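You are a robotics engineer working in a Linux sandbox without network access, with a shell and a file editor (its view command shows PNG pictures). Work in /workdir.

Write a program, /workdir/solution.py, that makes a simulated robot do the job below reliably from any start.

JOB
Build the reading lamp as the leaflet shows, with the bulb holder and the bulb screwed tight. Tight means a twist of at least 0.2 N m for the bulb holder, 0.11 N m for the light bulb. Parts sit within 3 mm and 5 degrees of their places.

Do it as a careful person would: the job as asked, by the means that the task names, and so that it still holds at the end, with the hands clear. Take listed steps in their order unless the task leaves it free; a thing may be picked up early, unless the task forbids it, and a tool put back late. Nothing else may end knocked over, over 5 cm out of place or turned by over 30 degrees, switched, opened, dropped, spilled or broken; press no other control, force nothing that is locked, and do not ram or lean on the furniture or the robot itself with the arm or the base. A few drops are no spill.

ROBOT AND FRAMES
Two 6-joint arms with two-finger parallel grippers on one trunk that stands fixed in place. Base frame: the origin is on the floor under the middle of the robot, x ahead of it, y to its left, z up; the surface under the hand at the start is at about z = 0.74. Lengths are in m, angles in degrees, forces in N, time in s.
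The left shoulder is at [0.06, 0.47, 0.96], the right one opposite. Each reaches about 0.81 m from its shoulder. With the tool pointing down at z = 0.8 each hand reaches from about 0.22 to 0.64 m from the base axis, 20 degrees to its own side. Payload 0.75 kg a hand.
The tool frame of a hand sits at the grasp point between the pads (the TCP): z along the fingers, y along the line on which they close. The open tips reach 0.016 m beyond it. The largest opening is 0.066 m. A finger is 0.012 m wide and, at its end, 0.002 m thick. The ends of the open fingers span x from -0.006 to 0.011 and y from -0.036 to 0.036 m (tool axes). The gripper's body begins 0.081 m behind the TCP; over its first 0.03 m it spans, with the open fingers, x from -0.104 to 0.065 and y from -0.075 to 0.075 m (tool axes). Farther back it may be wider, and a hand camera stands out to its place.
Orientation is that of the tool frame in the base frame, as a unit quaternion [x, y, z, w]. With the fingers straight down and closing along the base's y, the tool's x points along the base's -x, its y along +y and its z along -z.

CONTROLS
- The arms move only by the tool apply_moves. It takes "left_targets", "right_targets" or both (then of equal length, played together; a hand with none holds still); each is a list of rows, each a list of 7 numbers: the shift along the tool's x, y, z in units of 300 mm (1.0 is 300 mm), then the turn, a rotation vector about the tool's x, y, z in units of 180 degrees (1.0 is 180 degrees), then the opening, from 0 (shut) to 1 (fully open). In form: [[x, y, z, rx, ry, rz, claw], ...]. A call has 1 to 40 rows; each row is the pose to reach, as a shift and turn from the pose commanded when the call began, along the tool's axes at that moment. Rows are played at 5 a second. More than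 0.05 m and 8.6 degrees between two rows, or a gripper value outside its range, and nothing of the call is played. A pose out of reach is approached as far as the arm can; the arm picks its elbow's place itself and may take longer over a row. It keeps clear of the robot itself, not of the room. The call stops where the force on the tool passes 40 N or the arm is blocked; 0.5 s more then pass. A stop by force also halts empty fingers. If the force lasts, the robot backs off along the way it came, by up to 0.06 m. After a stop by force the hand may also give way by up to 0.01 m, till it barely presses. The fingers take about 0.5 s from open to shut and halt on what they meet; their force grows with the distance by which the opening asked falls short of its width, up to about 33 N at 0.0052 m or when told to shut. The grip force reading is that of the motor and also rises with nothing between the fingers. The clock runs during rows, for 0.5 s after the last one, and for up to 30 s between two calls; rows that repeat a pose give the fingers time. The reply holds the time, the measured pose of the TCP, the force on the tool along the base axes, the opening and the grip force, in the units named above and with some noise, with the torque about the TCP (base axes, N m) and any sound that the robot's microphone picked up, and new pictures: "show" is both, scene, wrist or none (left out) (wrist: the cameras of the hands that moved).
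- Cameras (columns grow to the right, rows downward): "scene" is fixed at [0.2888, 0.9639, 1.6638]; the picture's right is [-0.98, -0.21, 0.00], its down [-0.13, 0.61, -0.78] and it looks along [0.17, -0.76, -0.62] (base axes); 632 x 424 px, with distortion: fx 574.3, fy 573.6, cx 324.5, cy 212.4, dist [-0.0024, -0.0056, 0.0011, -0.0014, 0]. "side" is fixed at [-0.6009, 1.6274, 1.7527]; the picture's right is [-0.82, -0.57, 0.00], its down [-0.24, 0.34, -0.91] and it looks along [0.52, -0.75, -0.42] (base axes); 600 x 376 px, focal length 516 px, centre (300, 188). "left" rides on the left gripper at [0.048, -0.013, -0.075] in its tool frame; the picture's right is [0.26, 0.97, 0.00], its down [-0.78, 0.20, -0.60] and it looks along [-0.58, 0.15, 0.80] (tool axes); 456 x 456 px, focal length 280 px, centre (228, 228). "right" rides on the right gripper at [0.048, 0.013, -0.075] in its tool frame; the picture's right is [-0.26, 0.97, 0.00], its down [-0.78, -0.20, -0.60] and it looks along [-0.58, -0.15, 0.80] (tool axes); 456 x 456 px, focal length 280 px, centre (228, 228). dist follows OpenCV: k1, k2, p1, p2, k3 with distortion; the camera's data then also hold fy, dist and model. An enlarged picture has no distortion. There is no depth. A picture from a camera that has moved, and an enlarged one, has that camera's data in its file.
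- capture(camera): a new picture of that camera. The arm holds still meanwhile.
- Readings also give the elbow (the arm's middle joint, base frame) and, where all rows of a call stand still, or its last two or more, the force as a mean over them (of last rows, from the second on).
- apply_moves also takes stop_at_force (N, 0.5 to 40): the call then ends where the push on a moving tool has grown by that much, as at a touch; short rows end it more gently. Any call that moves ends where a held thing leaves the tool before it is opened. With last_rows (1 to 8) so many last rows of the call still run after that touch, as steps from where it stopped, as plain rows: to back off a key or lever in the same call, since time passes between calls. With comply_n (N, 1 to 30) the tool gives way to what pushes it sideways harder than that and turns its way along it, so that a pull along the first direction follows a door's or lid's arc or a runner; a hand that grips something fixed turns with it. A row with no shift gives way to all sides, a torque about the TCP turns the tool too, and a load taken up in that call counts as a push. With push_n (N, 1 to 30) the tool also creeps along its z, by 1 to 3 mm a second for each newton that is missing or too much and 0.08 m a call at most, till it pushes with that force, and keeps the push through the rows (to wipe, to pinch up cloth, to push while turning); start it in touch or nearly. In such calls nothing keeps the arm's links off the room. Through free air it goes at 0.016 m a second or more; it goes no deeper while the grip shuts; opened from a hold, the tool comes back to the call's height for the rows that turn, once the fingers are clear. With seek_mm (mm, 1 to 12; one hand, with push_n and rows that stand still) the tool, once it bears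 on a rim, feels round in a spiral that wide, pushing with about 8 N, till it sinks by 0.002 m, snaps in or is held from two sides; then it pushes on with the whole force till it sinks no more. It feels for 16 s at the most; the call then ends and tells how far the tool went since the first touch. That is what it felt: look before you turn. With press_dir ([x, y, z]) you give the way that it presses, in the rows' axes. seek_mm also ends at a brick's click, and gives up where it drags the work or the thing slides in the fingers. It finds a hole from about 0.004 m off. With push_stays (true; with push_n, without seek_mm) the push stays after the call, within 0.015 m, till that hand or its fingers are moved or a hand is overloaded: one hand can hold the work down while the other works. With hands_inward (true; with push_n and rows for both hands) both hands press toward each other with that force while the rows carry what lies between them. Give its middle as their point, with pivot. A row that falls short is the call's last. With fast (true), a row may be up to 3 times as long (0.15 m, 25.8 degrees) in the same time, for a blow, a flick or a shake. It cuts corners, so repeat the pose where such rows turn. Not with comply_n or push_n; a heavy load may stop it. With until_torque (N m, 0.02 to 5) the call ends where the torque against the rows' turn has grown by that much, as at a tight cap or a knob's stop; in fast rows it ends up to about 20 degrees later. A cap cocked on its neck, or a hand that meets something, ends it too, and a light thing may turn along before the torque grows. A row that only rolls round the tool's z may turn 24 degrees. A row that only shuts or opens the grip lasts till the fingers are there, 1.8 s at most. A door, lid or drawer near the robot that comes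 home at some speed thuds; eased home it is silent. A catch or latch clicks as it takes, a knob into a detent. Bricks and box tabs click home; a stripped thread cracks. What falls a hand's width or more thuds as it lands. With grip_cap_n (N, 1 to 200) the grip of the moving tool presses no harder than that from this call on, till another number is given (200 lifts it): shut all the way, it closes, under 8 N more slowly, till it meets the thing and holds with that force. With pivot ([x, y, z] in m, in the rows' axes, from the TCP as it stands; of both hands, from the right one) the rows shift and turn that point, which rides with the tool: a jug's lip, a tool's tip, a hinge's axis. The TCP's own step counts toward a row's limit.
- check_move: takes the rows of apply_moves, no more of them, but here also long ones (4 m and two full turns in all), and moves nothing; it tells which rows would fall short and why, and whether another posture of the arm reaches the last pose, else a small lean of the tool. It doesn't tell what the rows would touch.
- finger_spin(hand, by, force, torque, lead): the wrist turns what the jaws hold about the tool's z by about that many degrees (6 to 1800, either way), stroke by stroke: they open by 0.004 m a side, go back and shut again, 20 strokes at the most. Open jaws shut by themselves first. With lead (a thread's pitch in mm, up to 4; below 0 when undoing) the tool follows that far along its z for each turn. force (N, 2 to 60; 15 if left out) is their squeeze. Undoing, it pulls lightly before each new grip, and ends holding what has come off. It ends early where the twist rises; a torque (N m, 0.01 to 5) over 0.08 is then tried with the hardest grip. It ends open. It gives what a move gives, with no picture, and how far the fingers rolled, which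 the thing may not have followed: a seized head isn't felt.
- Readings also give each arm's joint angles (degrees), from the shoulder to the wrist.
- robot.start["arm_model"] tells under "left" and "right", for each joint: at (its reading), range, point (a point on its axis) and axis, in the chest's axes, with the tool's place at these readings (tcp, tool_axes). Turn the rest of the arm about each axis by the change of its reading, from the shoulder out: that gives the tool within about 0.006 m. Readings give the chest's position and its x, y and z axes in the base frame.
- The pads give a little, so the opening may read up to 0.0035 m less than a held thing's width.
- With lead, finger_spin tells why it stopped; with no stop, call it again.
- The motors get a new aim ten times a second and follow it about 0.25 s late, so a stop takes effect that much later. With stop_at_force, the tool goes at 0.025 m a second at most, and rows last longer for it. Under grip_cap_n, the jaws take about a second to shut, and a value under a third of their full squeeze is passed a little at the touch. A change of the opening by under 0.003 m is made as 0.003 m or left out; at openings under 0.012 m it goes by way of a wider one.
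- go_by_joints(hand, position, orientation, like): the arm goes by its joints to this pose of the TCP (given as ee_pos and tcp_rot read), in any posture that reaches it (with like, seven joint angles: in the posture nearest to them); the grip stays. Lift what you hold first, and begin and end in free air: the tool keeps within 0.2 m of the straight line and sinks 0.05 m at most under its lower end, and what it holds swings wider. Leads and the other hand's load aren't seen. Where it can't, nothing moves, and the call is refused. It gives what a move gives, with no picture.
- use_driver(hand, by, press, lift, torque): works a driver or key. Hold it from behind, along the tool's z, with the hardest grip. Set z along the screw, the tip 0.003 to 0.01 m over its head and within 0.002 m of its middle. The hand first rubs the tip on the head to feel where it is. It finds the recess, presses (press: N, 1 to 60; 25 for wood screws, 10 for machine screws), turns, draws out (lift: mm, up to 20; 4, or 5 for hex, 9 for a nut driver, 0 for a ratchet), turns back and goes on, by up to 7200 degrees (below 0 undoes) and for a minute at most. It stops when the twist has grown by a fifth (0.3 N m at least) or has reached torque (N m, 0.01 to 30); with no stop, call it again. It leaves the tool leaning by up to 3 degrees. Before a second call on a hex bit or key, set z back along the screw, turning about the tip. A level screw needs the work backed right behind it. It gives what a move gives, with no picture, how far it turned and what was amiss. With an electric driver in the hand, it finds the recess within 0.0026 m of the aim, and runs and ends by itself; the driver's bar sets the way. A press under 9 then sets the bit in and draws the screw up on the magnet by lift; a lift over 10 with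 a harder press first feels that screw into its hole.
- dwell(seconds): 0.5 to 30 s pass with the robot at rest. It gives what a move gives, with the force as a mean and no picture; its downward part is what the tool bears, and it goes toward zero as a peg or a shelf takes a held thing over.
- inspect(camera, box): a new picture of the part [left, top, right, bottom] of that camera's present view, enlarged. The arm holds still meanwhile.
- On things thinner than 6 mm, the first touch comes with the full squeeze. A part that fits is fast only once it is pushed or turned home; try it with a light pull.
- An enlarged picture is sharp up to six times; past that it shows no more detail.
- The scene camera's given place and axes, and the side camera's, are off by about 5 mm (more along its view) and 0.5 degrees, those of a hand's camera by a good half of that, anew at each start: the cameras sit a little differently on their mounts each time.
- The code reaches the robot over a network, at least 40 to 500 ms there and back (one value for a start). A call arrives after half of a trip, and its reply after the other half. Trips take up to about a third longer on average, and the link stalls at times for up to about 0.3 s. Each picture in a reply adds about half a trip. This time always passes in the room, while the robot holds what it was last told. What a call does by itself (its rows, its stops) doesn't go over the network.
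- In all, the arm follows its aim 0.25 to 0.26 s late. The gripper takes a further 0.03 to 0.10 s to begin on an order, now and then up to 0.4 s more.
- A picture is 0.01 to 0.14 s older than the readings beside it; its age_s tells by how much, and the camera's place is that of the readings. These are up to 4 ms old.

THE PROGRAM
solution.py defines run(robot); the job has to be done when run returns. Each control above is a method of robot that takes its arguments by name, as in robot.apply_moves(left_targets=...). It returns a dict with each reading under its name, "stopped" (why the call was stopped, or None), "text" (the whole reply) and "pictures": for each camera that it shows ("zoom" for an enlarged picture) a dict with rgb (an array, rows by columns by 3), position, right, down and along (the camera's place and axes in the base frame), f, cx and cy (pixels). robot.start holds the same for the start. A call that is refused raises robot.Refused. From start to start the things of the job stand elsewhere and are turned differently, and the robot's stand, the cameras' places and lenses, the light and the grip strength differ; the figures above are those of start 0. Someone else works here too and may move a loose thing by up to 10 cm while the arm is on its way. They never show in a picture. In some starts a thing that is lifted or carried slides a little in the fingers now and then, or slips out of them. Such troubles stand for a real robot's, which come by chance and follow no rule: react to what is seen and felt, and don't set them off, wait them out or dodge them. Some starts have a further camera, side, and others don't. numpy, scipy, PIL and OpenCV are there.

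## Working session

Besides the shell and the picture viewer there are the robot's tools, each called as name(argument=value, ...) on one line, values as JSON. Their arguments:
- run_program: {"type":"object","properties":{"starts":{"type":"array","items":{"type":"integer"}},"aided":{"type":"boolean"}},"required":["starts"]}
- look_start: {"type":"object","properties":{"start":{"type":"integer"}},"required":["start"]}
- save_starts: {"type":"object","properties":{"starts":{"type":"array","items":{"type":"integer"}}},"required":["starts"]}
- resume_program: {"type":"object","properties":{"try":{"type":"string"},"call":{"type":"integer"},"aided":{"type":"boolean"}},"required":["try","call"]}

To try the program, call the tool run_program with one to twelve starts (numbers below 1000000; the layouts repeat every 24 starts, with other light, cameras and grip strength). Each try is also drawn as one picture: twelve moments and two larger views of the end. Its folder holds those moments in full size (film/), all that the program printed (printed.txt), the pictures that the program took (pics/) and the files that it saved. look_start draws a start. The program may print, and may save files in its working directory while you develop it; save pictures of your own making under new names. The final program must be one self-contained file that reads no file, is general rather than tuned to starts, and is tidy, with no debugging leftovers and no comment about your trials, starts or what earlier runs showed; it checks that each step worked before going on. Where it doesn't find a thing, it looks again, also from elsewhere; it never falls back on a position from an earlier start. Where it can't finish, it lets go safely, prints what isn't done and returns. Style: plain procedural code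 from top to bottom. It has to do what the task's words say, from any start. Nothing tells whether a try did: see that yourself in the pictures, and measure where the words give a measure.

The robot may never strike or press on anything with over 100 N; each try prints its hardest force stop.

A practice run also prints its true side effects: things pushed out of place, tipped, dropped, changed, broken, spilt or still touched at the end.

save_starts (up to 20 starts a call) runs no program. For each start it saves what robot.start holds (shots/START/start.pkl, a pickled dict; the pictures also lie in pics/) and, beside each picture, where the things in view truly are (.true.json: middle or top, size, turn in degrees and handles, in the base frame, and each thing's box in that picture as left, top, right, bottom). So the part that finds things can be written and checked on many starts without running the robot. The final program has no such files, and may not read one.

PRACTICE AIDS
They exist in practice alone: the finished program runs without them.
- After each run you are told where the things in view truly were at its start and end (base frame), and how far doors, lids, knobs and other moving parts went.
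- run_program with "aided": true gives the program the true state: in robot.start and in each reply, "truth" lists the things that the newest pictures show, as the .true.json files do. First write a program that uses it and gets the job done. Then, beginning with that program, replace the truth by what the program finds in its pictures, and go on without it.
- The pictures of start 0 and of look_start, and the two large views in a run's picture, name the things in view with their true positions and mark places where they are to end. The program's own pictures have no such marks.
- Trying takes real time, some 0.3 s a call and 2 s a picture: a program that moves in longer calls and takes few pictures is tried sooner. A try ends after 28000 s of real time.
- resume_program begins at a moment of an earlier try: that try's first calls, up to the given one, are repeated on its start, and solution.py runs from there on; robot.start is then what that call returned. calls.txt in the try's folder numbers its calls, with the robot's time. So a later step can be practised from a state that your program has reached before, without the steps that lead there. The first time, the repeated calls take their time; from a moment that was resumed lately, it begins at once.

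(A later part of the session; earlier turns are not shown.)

run_program(starts=[208,230,231,232,233,234,235,236,237,238,239,240], aided=false)

```text
start 208: the program ran to its end; ended at 1338 s after 754 calls; force stops 0; side effects: none; picture: runs/056_start208/film.png
truly, at the start (base frame, m): lamp foot middle [0.555, -0.066, 0.823], turned -68.0 degrees; brass collar middle [0.558, 0.197, 0.752], turned 7.0 degrees; cherry ball middle [0.647, 0.298, 0.764], turned 7.0 degrees; brass ring middle [0.459, 0.185, 0.751], turned 7.0 degrees; marble drum middle [0.657, 0.209, 0.758], turned 7.0 degrees; brass ring middle [0.548, 0.286, 0.751], turned 7.0 degrees; cherry cone middle [0.448, 0.275, 0.76], turned 7.0 degrees; brass dish middle [0.449, -0.296, 0.753], turned 5.0 degrees; opal sleeve middle [0.529, -0.289, 0.794], turned 5.0 degrees; lamp shade middle [0.646, -0.33, 0.775], turned 5.0 degrees; bulb holder middle [0.532, -0.389, 0.763], turned 5.0 degrees; light bulb middle [0.467, -0.395, 0.779], turned 5.0 degrees; grey bead tray middle [0.553, 0.242, 0.747], turned -83.0 degrees; grey shade tray middle [0.568, -0.336, 0.752], turned -85.0 degrees
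truly, at the end (base frame, m): lamp foot middle [0.294, -0.088, 0.823], turned -45.0 degrees; brass collar middle [0.294, -0.088, 0.776], turned -26.0 degrees; cherry ball middle [0.295, -0.088, 0.8], turned -51.0 degrees; brass ring middle [0.294, -0.088, 0.823], turned -26.0 degrees; marble drum middle [0.294, -0.088, 0.84], turned -34.0 degrees; brass ring middle [0.294, -0.088, 0.858], turned -45.0 degrees; cherry cone middle [0.294, -0.088, 0.877], turned -39.0 degrees; brass dish middle [0.294, -0.089, 0.898], turned 26.0 degrees; opal sleeve middle [0.294, -0.089, 0.943], turned 43.0 degrees; lamp shade middle [0.294, -0.089, 0.991], turned 48.0 degrees; bulb holder middle [0.294, -0.088, 0.912], turned 37.0 degrees; light bulb middle [0.294, -0.088, 0.945], turned 43.0 degrees; divider middle [0.385, 0.543, 0.784], turned -90.0 degrees; brass finial middle [0.275, 0.53, 0.754], turned 0.0 degrees; divider middle [0.385, 0.591, 0.784], turned -90.0 degrees; brass finial middle [0.275, 0.58, 0.754], turned 0.0 degrees
The lamp is built: the holder bore a twist of 0.26 N m, the bulb 0.29 N m.

start 230: the program ran to its end; ended at 1263 s after 766 calls; force stops 0; side effects: none; picture: runs/056_start230/film.png
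truly, at the start (base frame, m): lamp foot middle [0.553, -0.03, 0.823], turned -108.0 degrees; brass collar middle [0.569, 0.175, 0.752], turned 5.0 degrees; cherry ball middle [0.661, 0.273, 0.764], turned 5.0 degrees; brass ring middle [0.469, 0.166, 0.751], turned 5.0 degrees; marble drum middle [0.669, 0.183, 0.758], turned 5.0 degrees; brass ring middle [0.561, 0.264, 0.751], turned 5.0 degrees; cherry cone middle [0.462, 0.256, 0.76], turned 5.0 degrees; brass dish middle [0.455, -0.3, 0.753], turned 0.0 degrees; opal sleeve middle [0.535, -0.3, 0.794], turned 0.0 degrees; lamp shade middle [0.648, -0.35, 0.775], turned 0.0 degrees; bulb holder middle [0.53, -0.4, 0.763], turned 0.0 degrees; light bulb middle [0.465, -0.4, 0.779], turned 0.0 degrees; grey bead tray middle [0.565, 0.219, 0.747], turned -85.0 degrees; grey shade tray middle [0.57, -0.35, 0.752], turned -90.0 degrees
truly, at the end (base frame, m): lamp foot middle [0.285, -0.084, 0.823], turned -97.0 degrees; brass collar middle [0.285, -0.085, 0.776], turned -34.0 degrees; cherry ball middle [0.285, -0.085, 0.8], turned -48.0 degrees; brass ring middle [0.284, -0.084, 0.858], turned -32.0 degrees; marble drum middle [0.285, -0.084, 0.84], turned -43.0 degrees; brass ring middle [0.285, -0.084, 0.823], turned -45.0 degrees; cherry cone middle [0.285, -0.084, 0.877], turned -43.0 degrees; brass dish middle [0.285, -0.084, 0.898], turned 27.0 degrees; opal sleeve middle [0.285, -0.084, 0.943], turned 39.0 degrees; lamp shade middle [0.285, -0.083, 0.991], turned 47.0 degrees; bulb holder middle [0.285, -0.084, 0.912], turned 19.0 degrees; light bulb middle [0.285, -0.084, 0.944], turned 40.0 degrees; divider middle [0.385, 0.543, 0.784], turned -90.0 degrees; divider middle [0.385, 0.591, 0.784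], turned -90.0 degrees; spindle middle [0.495, 0.54, 0.796], turned 0.0 degrees; divider middle [0.385, 0.639, 0.784], turned -90.0 degrees
The lamp is built: the holder bore a twist of 0.27 N m, the bulb 0.33 N m.

start 231: the program ran to its end; ended at 1292 s after 765 calls; force stops 0; side effects: none; picture: runs/056_start231/film.png
truly, at the start (base frame, m): lamp foot middle [0.544, -0.113, 0.823], turned -90.0 degrees; brass collar middle [0.557, 0.171, 0.752], turned 1.0 degrees; cherry ball middle [0.654, 0.264, 0.764], turned 1.0 degrees; brass ring middle [0.457, 0.169, 0.751], turned 1.0 degrees; marble drum middle [0.656, 0.174, 0.758], turned 1.0 degrees; brass ring middle [0.554, 0.261, 0.751], turned 1.0 degrees; cherry cone middle [0.454, 0.259, 0.76], turned 1.0 degrees; brass dish middle [0.476, -0.304, 0.753], turned 0.0 degrees; opal sleeve middle [0.556, -0.304, 0.794], turned 0.0 degrees; lamp shade middle [0.669, -0.354, 0.775], turned 0.0 degrees; bulb holder middle [0.55, -0.404, 0.763], turned 0.0 degrees; light bulb middle [0.485, -0.404, 0.779], turned 0.0 degrees; grey bead tray middle [0.555, 0.216, 0.747], turned -89.0 degrees
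truly, at the end (base frame, m): lamp foot middle [0.292, -0.087, 0.823], turned -59.0 degrees; brass collar middle [0.292, -0.087, 0.776], turned -54.0 degrees; cherry ball middle [0.292, -0.087, 0.8], turned -49.0 degrees; brass ring middle [0.292, -0.087, 0.823], turned -28.0 degrees; marble drum middle [0.292, -0.087, 0.84], turned -42.0 degrees; brass ring middle [0.292, -0.087, 0.858], turned -47.0 degrees; cherry cone middle [0.292, -0.087, 0.877], turned -42.0 degrees; brass dish middle [0.293, -0.087, 0.898], turned 32.0 degrees; opal sleeve middle [0.293, -0.088, 0.943], turned 40.0 degrees; lamp shade middle [0.293, -0.088, 0.991], turned 48.0 degrees; bulb holder middle [0.292, -0.087, 0.912], turned 36.0 degrees; light bulb middle [0.292, -0.087, 0.945], turned 42.0 degrees; divider middle [0.385, 0.543, 0.784], turned -90.0 degrees; divider middle [0.385, 0.591, 0.784], turned -90.0 degrees; spindle middle [0.495, 0.54, 0.796], turned 0.0 degrees; spindle middle [0.495, 0.59, 0.796], turned 0.0 degrees
Looking again, as the collar is no longer where it was seen.
The lamp is built: the holder bore a twist of 0.28 N m, the bulb 0.26 N m.

start 232: the program ran to its end; ended at 1365 s after 750 calls; force stops 0; side effects: none; picture: runs/056_start232/film.png
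truly, at the start (base frame, m): lamp foot middle [0.555, -0.066, 0.823], turned -68.0 degrees; brass collar middle [0.558, 0.197, 0.752], turned 7.0 degrees; cherry ball middle [0.647, 0.298, 0.764], turned 7.0 degrees; brass ring middle [0.459, 0.185, 0.751], turned 7.0 degrees; marble drum middle [0.657, 0.209, 0.758], turned 7.0 degrees; brass ring middle [0.548, 0.286, 0.751], turned 7.0 degrees; cherry cone middle [0.448, 0.275, 0.76], turned 7.0 degrees; brass dish middle [0.449, -0.296, 0.753], turned 5.0 degrees; opal sleeve middle [0.529, -0.289, 0.794], turned 5.0 degrees; lamp shade middle [0.646, -0.33, 0.775], turned 5.0 degrees; bulb holder middle [0.532, -0.389, 0.763], turned 5.0 degrees; light bulb middle [0.467, -0.395, 0.779], turned 5.0 degrees; grey shade tray middle [0.568, -0.336, 0.752], turned -85.0 degrees; grey bead tray middle [0.553, 0.242, 0.747], turned -83.0 degrees
truly, at the end (base frame, m): lamp foot middle [0.29, -0.087, 0.823], turned -42.0 degrees; brass collar middle [0.29, -0.087, 0.776], turned -31.0 degrees; cherry ball middle [0.29, -0.087, 0.8], turned -46.0 degrees; brass ring middle [0.29, -0.087, 0.858], turned -28.0 degrees; marble drum middle [0.29, -0.087, 0.84], turned -34.0 degrees; brass ring middle [0.29, -0.087, 0.823], turned -35.0 degrees; cherry cone middle [0.29, -0.087, 0.877], turned -46.0 degrees; brass dish middle [0.29, -0.086, 0.898], turned 32.0 degrees; opal sleeve middle [0.29, -0.087, 0.943], turned 43.0 degrees; lamp shade middle [0.29, -0.086, 0.991], turned 50.0 degrees; bulb holder middle [0.29, -0.087, 0.912], turned 33.0 degrees; light bulb middle [0.29, -0.087, 0.945], turned 41.0 degrees; grey shade tray middle [0.568, -0.336, 0.752], turned -85.0 degrees; grey bead tray middle [0.553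, 0.242, 0.747], turned -83.0 degrees
Looking again, as the ring is no longer where it was seen.
The lamp is built: the holder bore a twist of 0.28 N m, the bulb 0.28 N m.

start 233: the program ran to its end; ended at 1304 s after 771 calls; force stops 0; side effects: none; picture: runs/056_start233/film.png
truly, at the start (base frame, m): lamp foot middle [0.549, -0.069, 0.823], turned -56.0 degrees; brass collar middle [0.57, 0.198, 0.752], turned 0.0 degrees; cherry ball middle [0.67, 0.287, 0.764], turned 0.0 degrees; brass ring middle [0.47, 0.198, 0.751], turned 0.0 degrees; marble drum middle [0.67, 0.197, 0.758], turned 0.0 degrees; brass ring middle [0.57, 0.288, 0.751], turned 0.0 degrees; cherry cone middle [0.47, 0.288, 0.76], turned 0.0 degrees; brass dish middle [0.451, -0.315, 0.753], turned 3.0 degrees; opal sleeve middle [0.531, -0.31, 0.794], turned 3.0 degrees; lamp shade middle [0.647, -0.353, 0.775], turned 3.0 degrees; light bulb middle [0.467, -0.414, 0.779], turned 3.0 degrees; grey bead tray middle [0.57, 0.243, 0.747], turned -90.0 degrees; grey shade tray middle [0.569, -0.358, 0.752], turned -87.0 degrees
truly, at the end (base frame, m): lamp foot middle [0.294, -0.089, 0.823], turned -32.0 degrees; brass collar middle [0.294, -0.089, 0.776], turned -42.0 degrees; cherry ball middle [0.294, -0.089, 0.8], turned -53.0 degrees; brass ring middle [0.294, -0.09, 0.823], turned -34.0 degrees; marble drum middle [0.294, -0.09, 0.84], turned -38.0 degrees; brass ring middle [0.294, -0.089, 0.858], turned -45.0 degrees; cherry cone middle [0.294, -0.089, 0.877], turned -42.0 degrees; brass dish middle [0.294, -0.089, 0.898], turned 40.0 degrees; opal sleeve middle [0.294, -0.09, 0.943], turned 44.0 degrees; lamp shade middle [0.294, -0.09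, 0.991], turned 50.0 degrees; bulb holder middle [0.294, -0.089, 0.912], turned 34.0 degrees; light bulb middle [0.294, -0.089, 0.945], turned 48.0 degrees; divider middle [0.385, 0.543, 0.784], turned -90.0 degrees; brass finial middle [0.275, 0.53, 0.754], turned 0.0 degrees; divider middle [0.385, 0.591, 0.784], turned -90.0 degrees; spindle middle [0.495, 0.54, 0.796], turned 0.0 degrees
The lamp is built: the holder bore a twist of 0.26 N m, the bulb 0.37 N m.

start 234: the program ran to its end; ended at 1337 s after 755 calls; force stops 0; side effects: none; picture: runs/056_start234/film.png
truly, at the start (base frame, m): lamp foot middle [0.548, -0.047, 0.823], turned -119.0 degrees; brass collar middle [0.572, 0.21, 0.752], turned -5.0 degrees; cherry ball middle [0.679, 0.291, 0.764], turned -5.0 degrees; brass ring middle [0.472, 0.218, 0.751], turned -5.0 degrees; marble drum middle [0.671, 0.201, 0.758], turned -5.0 degrees; brass ring middle [0.579, 0.299, 0.751], turned -5.0 degrees; cherry cone middle [0.479, 0.307, 0.76], turned -5.0 degrees; brass dish middle [0.462, -0.297, 0.753], turned -4.0 degrees; opal sleeve middle [0.542, -0.302, 0.794], turned -4.0 degrees; lamp shade middle [0.652, -0.359, 0.775], turned -4.0 degrees; bulb holder middle [0.531, -0.401, 0.763], turned -4.0 degrees; light bulb middle [0.466, -0.397, 0.779], turned -4.0 degrees; grey bead tray middle [0.575, 0.254, 0.747], turned -95.0 degrees; divider middle [0.385, 0.543, 0.784], turned -90.0 degrees; spindle middle [0.495, 0.54, 0.796], turned 0.0 degrees; grey shade tray middle [0.574, -0.354, 0.752], turned -94.0 degrees
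truly, at the end (base frame, m): lamp foot middle [0.292, -0.089, 0.823], turned -104.0 degrees; brass collar middle [0.292, -0.089, 0.776], turned -51.0 degrees; cherry ball middle [0.292, -0.089, 0.8], turned -61.0 degrees; brass ring middle [0.292, -0.089, 0.823], turned -51.0 degrees; marble drum middle [0.292, -0.089, 0.84], turned -55.0 degrees; brass ring middle [0.292, -0.089, 0.858], turned -61.0 degrees; cherry cone middle [0.292, -0.089, 0.877], turned -59.0 degrees; brass dish middle [0.292, -0.09, 0.898], turned 21.0 degrees; opal sleeve middle [0.292, -0.089, 0.943], turned 36.0 degrees; lamp shade middle [0.292, -0.09, 0.991], turned 44.0 degrees; bulb holder middle [0.292, -0.089, 0.912], turned 24.0 degrees; light bulb middle [0.292, -0.089, 0.945], turned 32.0 degrees; divider middle [0.385, 0.543, 0.784], turned -90.0 degrees; divider middle [0.385, 0.591, 0.784], turned -90.0 degrees; spindle middle [0.495, 0.54, 0.796], turned 0.0 degrees; spindle middle [0.495, 0.59, 0.796], turned 0.0 degrees
Looking again, as the ring is no longer where it was seen.
The lamp is built: the holder bore a twist of 0.28 N m, the bulb 0.43 N m.

start 235: the program ran to its end; ended at 1322 s after 759 calls; force stops 0; side effects: none; picture: runs/056_start235/film.png
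truly, at the start (base frame, m): lamp foot middle [0.552, -0.027, 0.823], turned -89.0 degrees; brass collar middle [0.544, 0.189, 0.752], turned -1.0 degrees; cherry ball middle [0.645, 0.278, 0.764], turned -1.0 degrees; brass ring middle [0.444, 0.19, 0.751], turned -1.0 degrees; marble drum middle [0.644, 0.188, 0.758], turned -1.0 degrees; brass ring middle [0.545, 0.279, 0.751], turned -1.0 degrees; cherry cone middle [0.445, 0.28, 0.76], turned -1.0 degrees; brass dish middle [0.455, -0.3, 0.753], turned 0.0 degrees; opal sleeve middle [0.535, -0.3, 0.794], turned 0.0 degrees; lamp shade middle [0.648, -0.35, 0.775], turned 0.0 degrees; bulb holder middle [0.53, -0.4, 0.763], turned 0.0 degrees; light bulb middle [0.465, -0.4, 0.779], turned 0.0 degrees; grey bead tray middle [0.545, 0.234, 0.747], turned -91.0 degrees; grey shade tray middle [0.57, -0.35, 0.752], turned -90.0 degrees
truly, at the end (base frame, m): lamp foot middle [0.301, -0.097, 0.823], turned -77.0 degrees; brass collar middle [0.301, -0.097, 0.776], turned -42.0 degrees; cherry ball middle [0.302, -0.097, 0.8], turned -53.0 degrees; brass ring middle [0.302, -0.097, 0.823], turned -35.0 degrees; marble drum middle [0.302, -0.097, 0.84], turned -46.0 degrees; brass ring middle [0.302, -0.097, 0.858], turned -52.0 degrees; cherry cone middle [0.302, -0.097, 0.877], turned -48.0 degrees; brass dish middle [0.302, -0.097, 0.898], turned 24.0 degrees; opal sleeve middle [0.302, -0.097, 0.943], turned 37.0 degrees; lamp shade middle [0.301, -0.097, 0.991], turned 45.0 degrees; bulb holder middle [0.301, -0.097, 0.912], turned 24.0 degrees; light bulb middle [0.301, -0.097, 0.945], turned 36.0 degrees; divider middle [0.385, 0.543, 0.784], turned -90.0 degrees; brass finial middle [0.275, 0.53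, 0.754], turned 0.0 degrees; divider middle [0.385, 0.591, 0.784], turned -90.0 degrees; brass finial middle [0.275, 0.58, 0.754], turned 0.0 degrees
Looking again, as the collar is no longer where it was seen.
The lamp is built: the holder bore a twist of 0.28 N m, the bulb 0.34 N m.

start 236: the program ran to its end; ended at 1348 s after 778 calls; force stops 0; side effects: none; picture: runs/056_start236/film.png
truly, at the start (base frame, m): lamp foot middle [0.563, -0.024, 0.823], turned -73.0 degrees; brass collar middle [0.548, 0.192, 0.752], turned -3.0 degrees; cherry ball middle [0.652, 0.277, 0.764], turned -3.0 degrees; brass ring middle [0.448, 0.197, 0.751], turned -3.0 degrees; marble drum middle [0.648, 0.188, 0.758], turned -3.0 degrees; brass ring middle [0.552, 0.282, 0.751], turned -3.0 degrees; cherry cone middle [0.452, 0.287, 0.76], turned -3.0 degrees; brass dish middle [0.453, -0.332, 0.753], turned 8.0 degrees; opal sleeve middle [0.532, -0.321, 0.794], turned 8.0 degrees; lamp shade middle [0.651, -0.355, 0.775], turned 8.0 degrees; bulb holder middle [0.541, -0.421, 0.763], turned 8.0 degrees; light bulb middle [0.477, -0.429, 0.779], turned 8.0 degrees; grey bead tray middle [0.55, 0.237, 0.747], turned -93.0 degrees; grey shade tray middle [0.574, -0.366, 0.752], turned -82.0 degrees
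truly, at the end (base frame, m): lamp foot middle [0.283, -0.085, 0.823], turned -45.0 degrees; brass collar middle [0.283, -0.085, 0.776], turned -43.0 degrees; cherry ball middle [0.283, -0.085, 0.8], turned -54.0 degrees; brass ring middle [0.283, -0.086, 0.823], turned -37.0 degrees; marble drum middle [0.283, -0.086, 0.84], turned -48.0 degrees; brass ring middle [0.283, -0.085, 0.858], turned -54.0 degrees; cherry cone middle [0.282, -0.085, 0.877], turned -50.0 degrees; brass dish middle [0.283, -0.085, 0.898], turned 42.0 degrees; opal sleeve middle [0.283, -0.085, 0.943], turned 52.0 degrees; lamp shade middle [0.283, -0.085, 0.991], turned 56.0 degrees; bulb holder middle [0.283, -0.085, 0.912], turned 45.0 degrees; light bulb middle [0.283, -0.085, 0.945], turned 57.0 degrees; divider middle [0.385, 0.543, 0.784], turned -90.0 degrees; spindle middle [0.495, 0.54, 0.796], turned 0.0 degrees; spindle middle [0.495, 0.59, 0.796], turned 0.0 degrees; grey shade tray middle [0.574, -0.366, 0.752], turned -82.0 degrees
Looking again, as the sleeve is no longer where it was seen.
The lamp is built: the holder bore a twist of 0.34 N m, the bulb 0.38 N m.

start 237: the program ran to its end; ended at 1595 s after 764 calls; force stops 0; side effects: none; picture: runs/056_start237/film.png
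truly, at the start (base frame, m): lamp foot middle [0.558, -0.09, 0.823], turned -77.0 degrees; brass collar middle [0.585, 0.202, 0.752], turned 5.0 degrees; cherry ball middle [0.678, 0.299, 0.764], turned 5.0 degrees; brass ring middle [0.485, 0.194, 0.751], turned 5.0 degrees; marble drum middle [0.685, 0.21, 0.758], turned 5.0 degrees; brass ring middle [0.578, 0.291, 0.751], turned 5.0 degrees; cherry cone middle [0.478, 0.283, 0.76], turned 5.0 degrees; brass dish middle [0.461, -0.308, 0.753], turned -3.0 degrees; opal sleeve middle [0.541, -0.312, 0.794], turned -3.0 degrees; lamp shade middle [0.652, -0.367, 0.775], turned -3.0 degrees; bulb holder middle [0.531, -0.412, 0.763], turned -3.0 degrees; light bulb middle [0.466, -0.409, 0.779], turned -3.0 degrees; grey bead tray middle [0.581, 0.246, 0.747], turned -85.0 degrees
truly, at the end (base frame, m): lamp foot middle [0.29, -0.085, 0.823], turned -49.0 degrees; brass collar middle [0.289, -0.085, 0.776], turned -39.0 degrees; cherry ball middle [0.29, -0.084, 0.8], turned -53.0 degrees; brass ring middle [0.289, -0.085, 0.823], turned -30.0 degrees; marble drum middle [0.289, -0.085, 0.84], turned -42.0 degrees; brass ring middle [0.289, -0.085, 0.858], turned -48.0 degrees; cherry cone middle [0.29, -0.085, 0.877], turned -48.0 degrees; brass dish middle [0.29, -0.085, 0.898], turned 24.0 degrees; opal sleeve middle [0.289, -0.085, 0.943], turned 39.0 degrees; lamp shade middle [0.289, -0.086, 0.991], turned 47.0 degrees; bulb holder middle [0.29, -0.085, 0.912], turned 34.0 degrees; light bulb middle [0.29, -0.085, 0.945], turned 40.0 degrees; divider middle [0.385, 0.543, 0.784], turned -90.0 degrees; divider middle [0.385, 0.591, 0.784], turned -90.0 degrees; spindle middle [0.495, 0.54, 0.796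], turned 0.0 degrees; spindle middle [0.495, 0.59, 0.796], turned 0.0 degrees
Looking again, as the right arm stopped in row 8 (right hand): the held thing left the tool; the commanded pose is now the measured one.
The lamp is built: the holder bore a twist of 0.28 N m, the bulb 0.37 N m.

start 238: the program ran to its end; ended at 1328 s after 774 calls; force stops 0; side effects: none; picture: runs/056_start238/film.png
truly, at the start (base frame, m): lamp foot middle [0.546, -0.115, 0.823], turned -64.0 degrees; brass collar middle [0.551, 0.176, 0.752], turned -12.0 degrees; cherry ball middle [0.667, 0.244, 0.764], turned -12.0 degrees; brass ring middle [0.453, 0.196, 0.751], turned -12.0 degrees; marble drum middle [0.649, 0.156, 0.758], turned -12.0 degrees; brass ring middle [0.569, 0.264, 0.751], turned -12.0 degrees; cherry cone middle [0.471, 0.284, 0.76], turned -12.0 degrees; brass dish middle [0.456, -0.328, 0.753], turned 1.0 degrees; opal sleeve middle [0.536, -0.326, 0.794], turned 1.0 degrees; lamp shade middle [0.65, -0.373, 0.775], turned 1.0 degrees; bulb holder middle [0.533, -0.426, 0.763], turned 1.0 degrees; light bulb middle [0.468, -0.428, 0.779], turned 1.0 degrees
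truly, at the end (base frame, m): lamp foot middle [0.289, -0.084, 0.823], turned -40.0 degrees; brass collar middle [0.289, -0.085, 0.776], turned -52.0 degrees; cherry ball middle [0.29, -0.085, 0.8], turned -58.0 degrees; brass ring middle [0.29, -0.084, 0.858], turned -53.0 degrees; marble drum middle [0.29, -0.084, 0.84], turned -58.0 degrees; brass ring middle [0.29, -0.085, 0.823], turned -61.0 degrees; cherry cone middle [0.289, -0.084, 0.877], turned -65.0 degrees; brass dish middle [0.29, -0.084, 0.898], turned 32.0 degrees; opal sleeve middle [0.29, -0.083, 0.943], turned 45.0 degrees; lamp shade middle [0.29, -0.083, 0.991], turned 48.0 degrees; bulb holder middle [0.289, -0.084, 0.912], turned 19.0 degrees; light bulb middle [0.289, -0.084, 0.944], turned 38.0 degrees; divider middle [0.385, 0.543, 0.784], turned -90.0 degrees; brass finial middle [0.275, 0.53, 0.754], turned 0.0 degrees; divider middle [0.385, 0.591, 0.784], turned -90.0 degrees; brass finial middle [0.275, 0.58, 0.754], turned 0.0 degrees
Looking again, as the sleeve is no longer where it was seen.
The lamp is built: the holder bore a twist of 0.33 N m, the bulb 0.30 N m.

start 239: the program ran to its end; ended at 1403 s after 789 calls; force stops 0; side effects: none; picture: runs/056_start239/film.png
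truly, at the start (base frame, m): lamp foot middle [0.546, -0.112, 0.823], turned -91.0 degrees; brass collar middle [0.557, 0.201, 0.752], turned -12.0 degrees; cherry ball middle [0.674, 0.268, 0.764], turned -12.0 degrees; brass ring middle [0.46, 0.221, 0.751], turned -12.0 degrees; marble drum middle [0.655, 0.18, 0.758], turned -12.0 degrees; brass ring middle [0.576, 0.289, 0.751], turned -12.0 degrees; cherry cone middle [0.478, 0.31, 0.76], turned -12.0 degrees; brass dish middle [0.453, -0.316, 0.753], turned 4.0 degrees; opal sleeve middle [0.533, -0.31, 0.794], turned 4.0 degrees; lamp shade middle [0.649, -0.352, 0.775], turned 4.0 degrees; bulb holder middle [0.534, -0.41, 0.763], turned 4.0 degrees; light bulb middle [0.47, -0.415, 0.779], turned 4.0 degrees; grey bead tray middle [0.567, 0.245, 0.747], turned -102.0 degrees
truly, at the end (base frame, m): lamp foot middle [0.305, -0.09, 0.823], turned -68.0 degrees; brass collar middle [0.305, -0.09, 0.776], turned -54.0 degrees; cherry ball middle [0.305, -0.091, 0.8], turned -66.0 degrees; brass ring middle [0.305, -0.091, 0.858], turned -68.0 degrees; marble drum middle [0.305, -0.091, 0.84], turned -62.0 degrees; brass ring middle [0.305, -0.091, 0.823], turned -67.0 degrees; cherry cone middle [0.305, -0.091, 0.877], turned -67.0 degrees; brass dish middle [0.305, -0.091, 0.898], turned 30.0 degrees; opal sleeve middle [0.305, -0.09, 0.943], turned 43.0 degrees; lamp shade middle [0.305, -0.091, 0.991], turned 50.0 degrees; bulb holder middle [0.305, -0.09, 0.912], turned 22.0 degrees; light bulb middle [0.305, -0.09, 0.944], turned 44.0 degrees; divider middle [0.385, 0.543, 0.784], turned -90.0 degrees; brass finial middle [0.275, 0.53, 0.754], turned 0.0 degrees; divider middle [0.385, 0.591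, 0.784], turned -90.0 degrees; spindle middle [0.495, 0.54, 0.796], turned 0.0 degrees
Looking again, as the ring is no longer where it was seen.
The lamp is built: the holder bore a twist of 0.26 N m, the bulb 0.42 N m.

start 240: the program ran to its end; ended at 1284 s after 752 calls; force stops 0; side effects: none; picture: runs/056_start240/film.png
truly, at the start (base frame, m): lamp foot middle [0.544, -0.106, 0.823], turned -114.0 degrees; brass collar middle [0.542, 0.194, 0.752], turned -7.0 degrees; cherry ball middle [0.653, 0.271, 0.764], turned -7.0 degrees; brass ring middle [0.443, 0.206, 0.751], turned -7.0 degrees; marble drum middle [0.642, 0.182, 0.758], turned -7.0 degrees; brass ring middle [0.553, 0.283, 0.751], turned -7.0 degrees; cherry cone middle [0.454, 0.295, 0.76], turned -7.0 degrees; brass dish middle [0.457, -0.321, 0.753], turned 3.0 degrees; opal sleeve middle [0.537, -0.317, 0.794], turned 3.0 degrees; lamp shade middle [0.652, -0.362, 0.775], turned 3.0 degrees; bulb holder middle [0.537, -0.417, 0.763], turned 3.0 degrees; light bulb middle [0.472, -0.42, 0.779], turned 3.0 degrees; grey shade tray middle [0.574, -0.366, 0.752], turned -87.0 degrees
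truly, at the end (base frame, m): lamp foot middle [0.311, -0.111, 0.823], turned -115.0 degrees; brass collar middle [0.311, -0.112, 0.776], turned -66.0 degrees; cherry ball middle [0.31, -0.111, 0.8], turned -79.0 degrees; brass ring middle [0.311, -0.111, 0.858], turned -69.0 degrees; marble drum middle [0.311, -0.112, 0.84], turned -75.0 degrees; brass ring middle [0.311, -0.112, 0.823], turned -78.0 degrees; cherry cone middle [0.311, -0.111, 0.877], turned -80.0 degrees; brass dish middle [0.311, -0.111, 0.898], turned 26.0 degrees; opal sleeve middle [0.311, -0.111, 0.943], turned 43.0 degrees; lamp shade middle [0.311, -0.11, 0.991], turned 47.0 degrees; bulb holder middle [0.311, -0.111, 0.912], turned -11.0 degrees; light bulb middle [0.311, -0.111, 0.944], turned 16.0 degrees; divider middle [0.385, 0.543, 0.784], turned -90.0 degrees; brass finial middle [0.275, 0.53, 0.754], turned 0.0 degrees; divider middle [0.385, 0.591, 0.784], turned -90.0 degrees; brass finial middle [0.275, 0.58, 0.754], turned 0.0 degrees
The lamp is built: the holder bore a twist of 0.26 N m, the bulb 0.36 N m.
```

View /workdir/runs/056_start237/film.png

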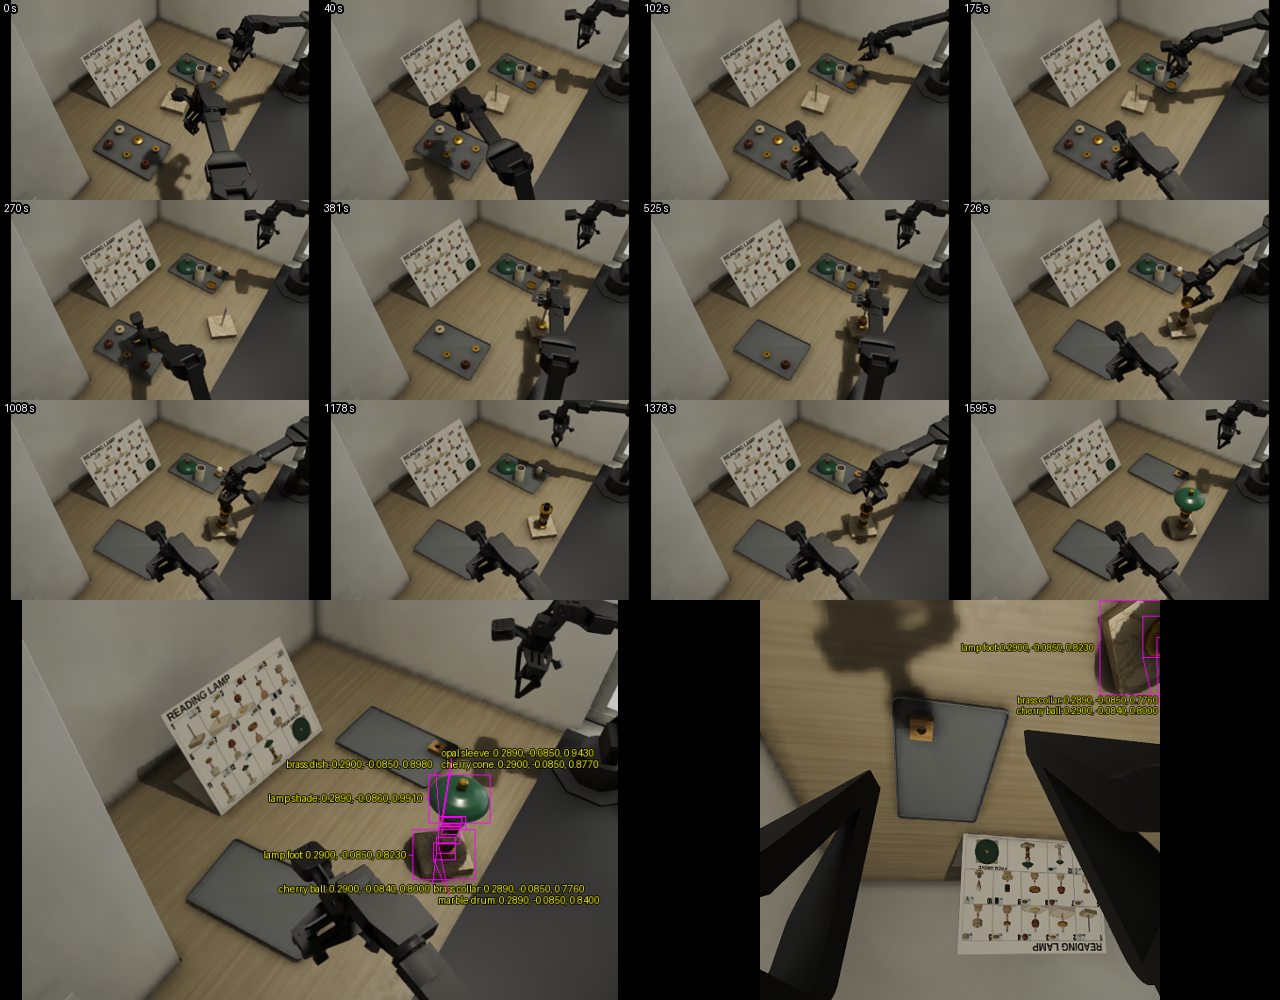

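View /workdir/runs/056_start240/film.png

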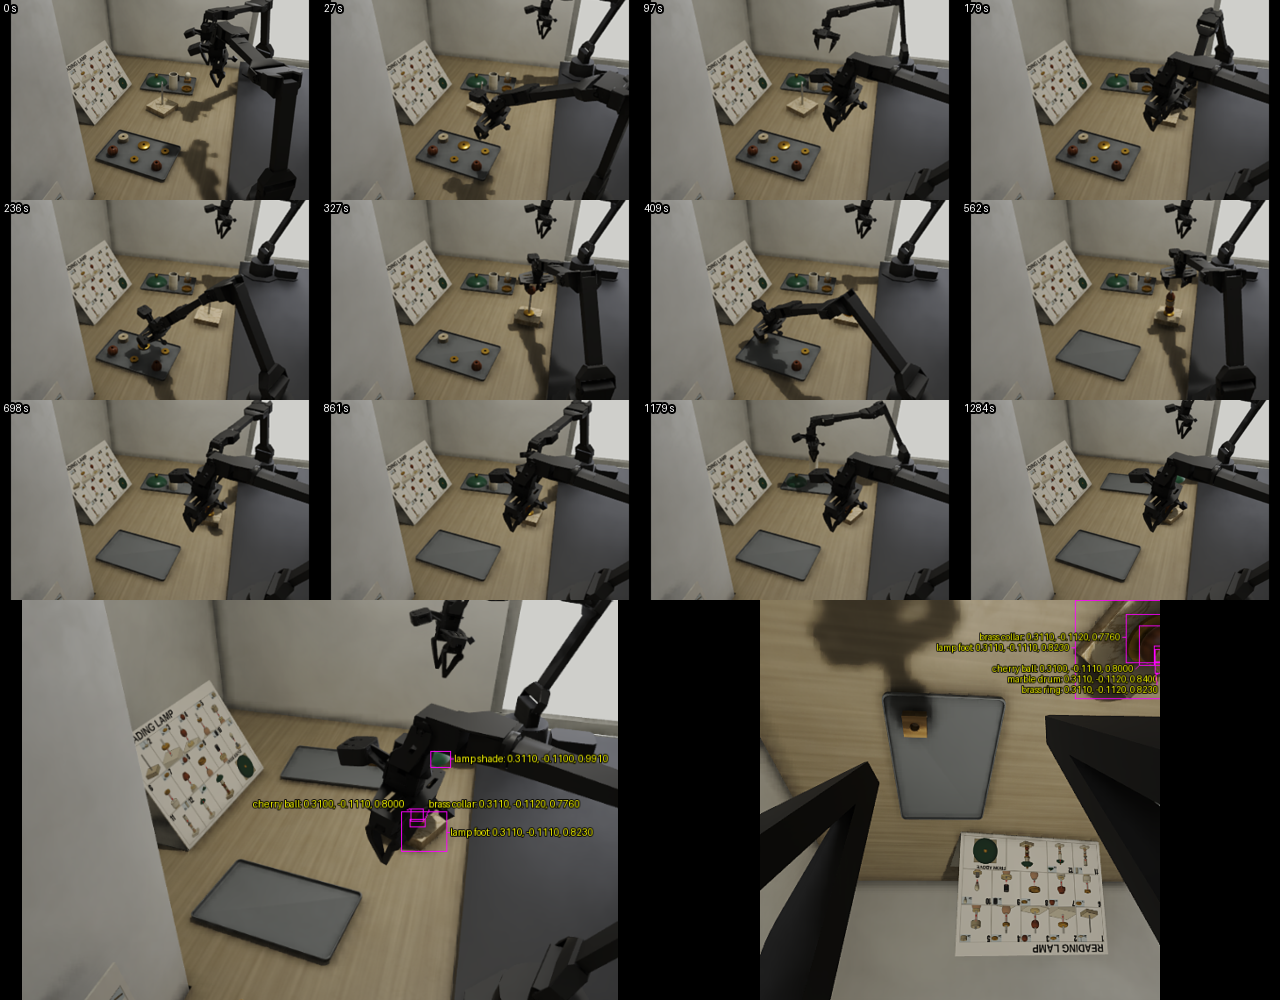

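```bash
cd /workdir; cmp solution.py runs/056_start240/solution.py && cmp solution.py runs/055_start218/solution.py && echo same; cat runs/05[56]_*/printed.txt | sed 's/[0-9.]\+//g; s/the [a-z]* is no longer/the X is no longer/' | sort | uniq -c; cat runs/05[56]_*/printed.txt | grep built | awk '{print $11, $16}' | sort | tr '\n' ';'; echo; grep -n "#" solution.py | grep -v -- "-----" | cut -c1-170
```

```text
same
     11 Looking again, as the X is no longer where it was seen
      1 Looking again, as the left arm stopped (left hand): the held thing left the tool; the commanded pose is now the measured one
      1 Looking again, as the right arm fell short
      2 Looking again, as the right arm stopped in row  (right hand): the held thing left the tool; the commanded pose is now the measured one
     24 The lamp is built: the holder bore a twist of  N m, the bulb  N m
0.26 0.28;0.26 0.29;0.26 0.32;0.26 0.36;0.26 0.36;0.26 0.37;0.26 0.42;0.27 0.33;0.28 0.26;0.28 0.28;0.28 0.34;0.28 0.34;0.28 0.37;0.28 0.43;0.29 0.30;0.29 0.36;0.29 0.36;0.30 0.36;0.31 0.34;0.32 0.30;0.33 0.30;0.34 0.32;0.34 0.38;0.35 0.44;
22:ERRORS = 15  # of an arm: joint offsets (6), the camera's shift and turn (6), the gripper's shift (3)
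25:# The leaflet's order, and the height of each part's underside above the table (mm).
29:# Half sections (radius, height in mm) of the round parts, anticlockwise from the underside.
44:    "slab": [(0, 0), (60, 0), (60, 30), (0, 30)],  # square, not round
47:# The tilt at which a part leans on a tray's rim, and those at which parts lie when they have fallen over (degrees).
51:# A finger in the tool's axes (x, y behind the pad's tip, z in mm): its corners, and the edges that its camera sees.
54:FINGER_EDGES = [(0, 4, 0.03, 0.5), (0, 1, 0.15, 0.85), (3, 7, 0.03, 0.3)]  # corners, and the stretch between them
56:# Materials, and their colours as ranges of log(red/green), log(green/blue) and log(green), less those of the table.
64:# The work area, and the pillar and the wall beside it, each by its least and greatest x and y.
164:# Half width of each joint's friction band (the shoulder's grows with its load), and the joints' stiffness (N m/rad).
889:    call("dwell", seconds=0.5)  # pictures lag the readings, so let the arm come to rest
919:# Where a hand looks from: swing and tilt of the tool, its roll (degrees) and the camera's distance.
1098:# The grip on each part: its height on the part, the tool's x and z there (mm), and the tool's tilts, best first.
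1104:# Bare places on the table beside the foot's way, where a hand sets a part upright, and the push with which a hand bears down (N).
1335:TABLE_MIDDLE = np.array([0.52, -0.05, TABLE])  # where the search for the foot begins
1393:# Sideways offsets to try, one after another, where a part does not go in.
1486:        state["foot"] = foot  # it has not moved, and the close views of the sleeve placed it more finely
1511:# For each screwed part: the level at which it meets the lamp, how far it slips in before the thread
1512:# takes, the thread's pitch (mm), and the twist that counts as tight (N m).
1514:TWIST = 0.26  # aimed for with both: the holder bears the bulb's twist too, and so is proved tight once more
1663:    state["loose"] = without(state["loose"], part)  # so that it is looked for on the lamp too
```

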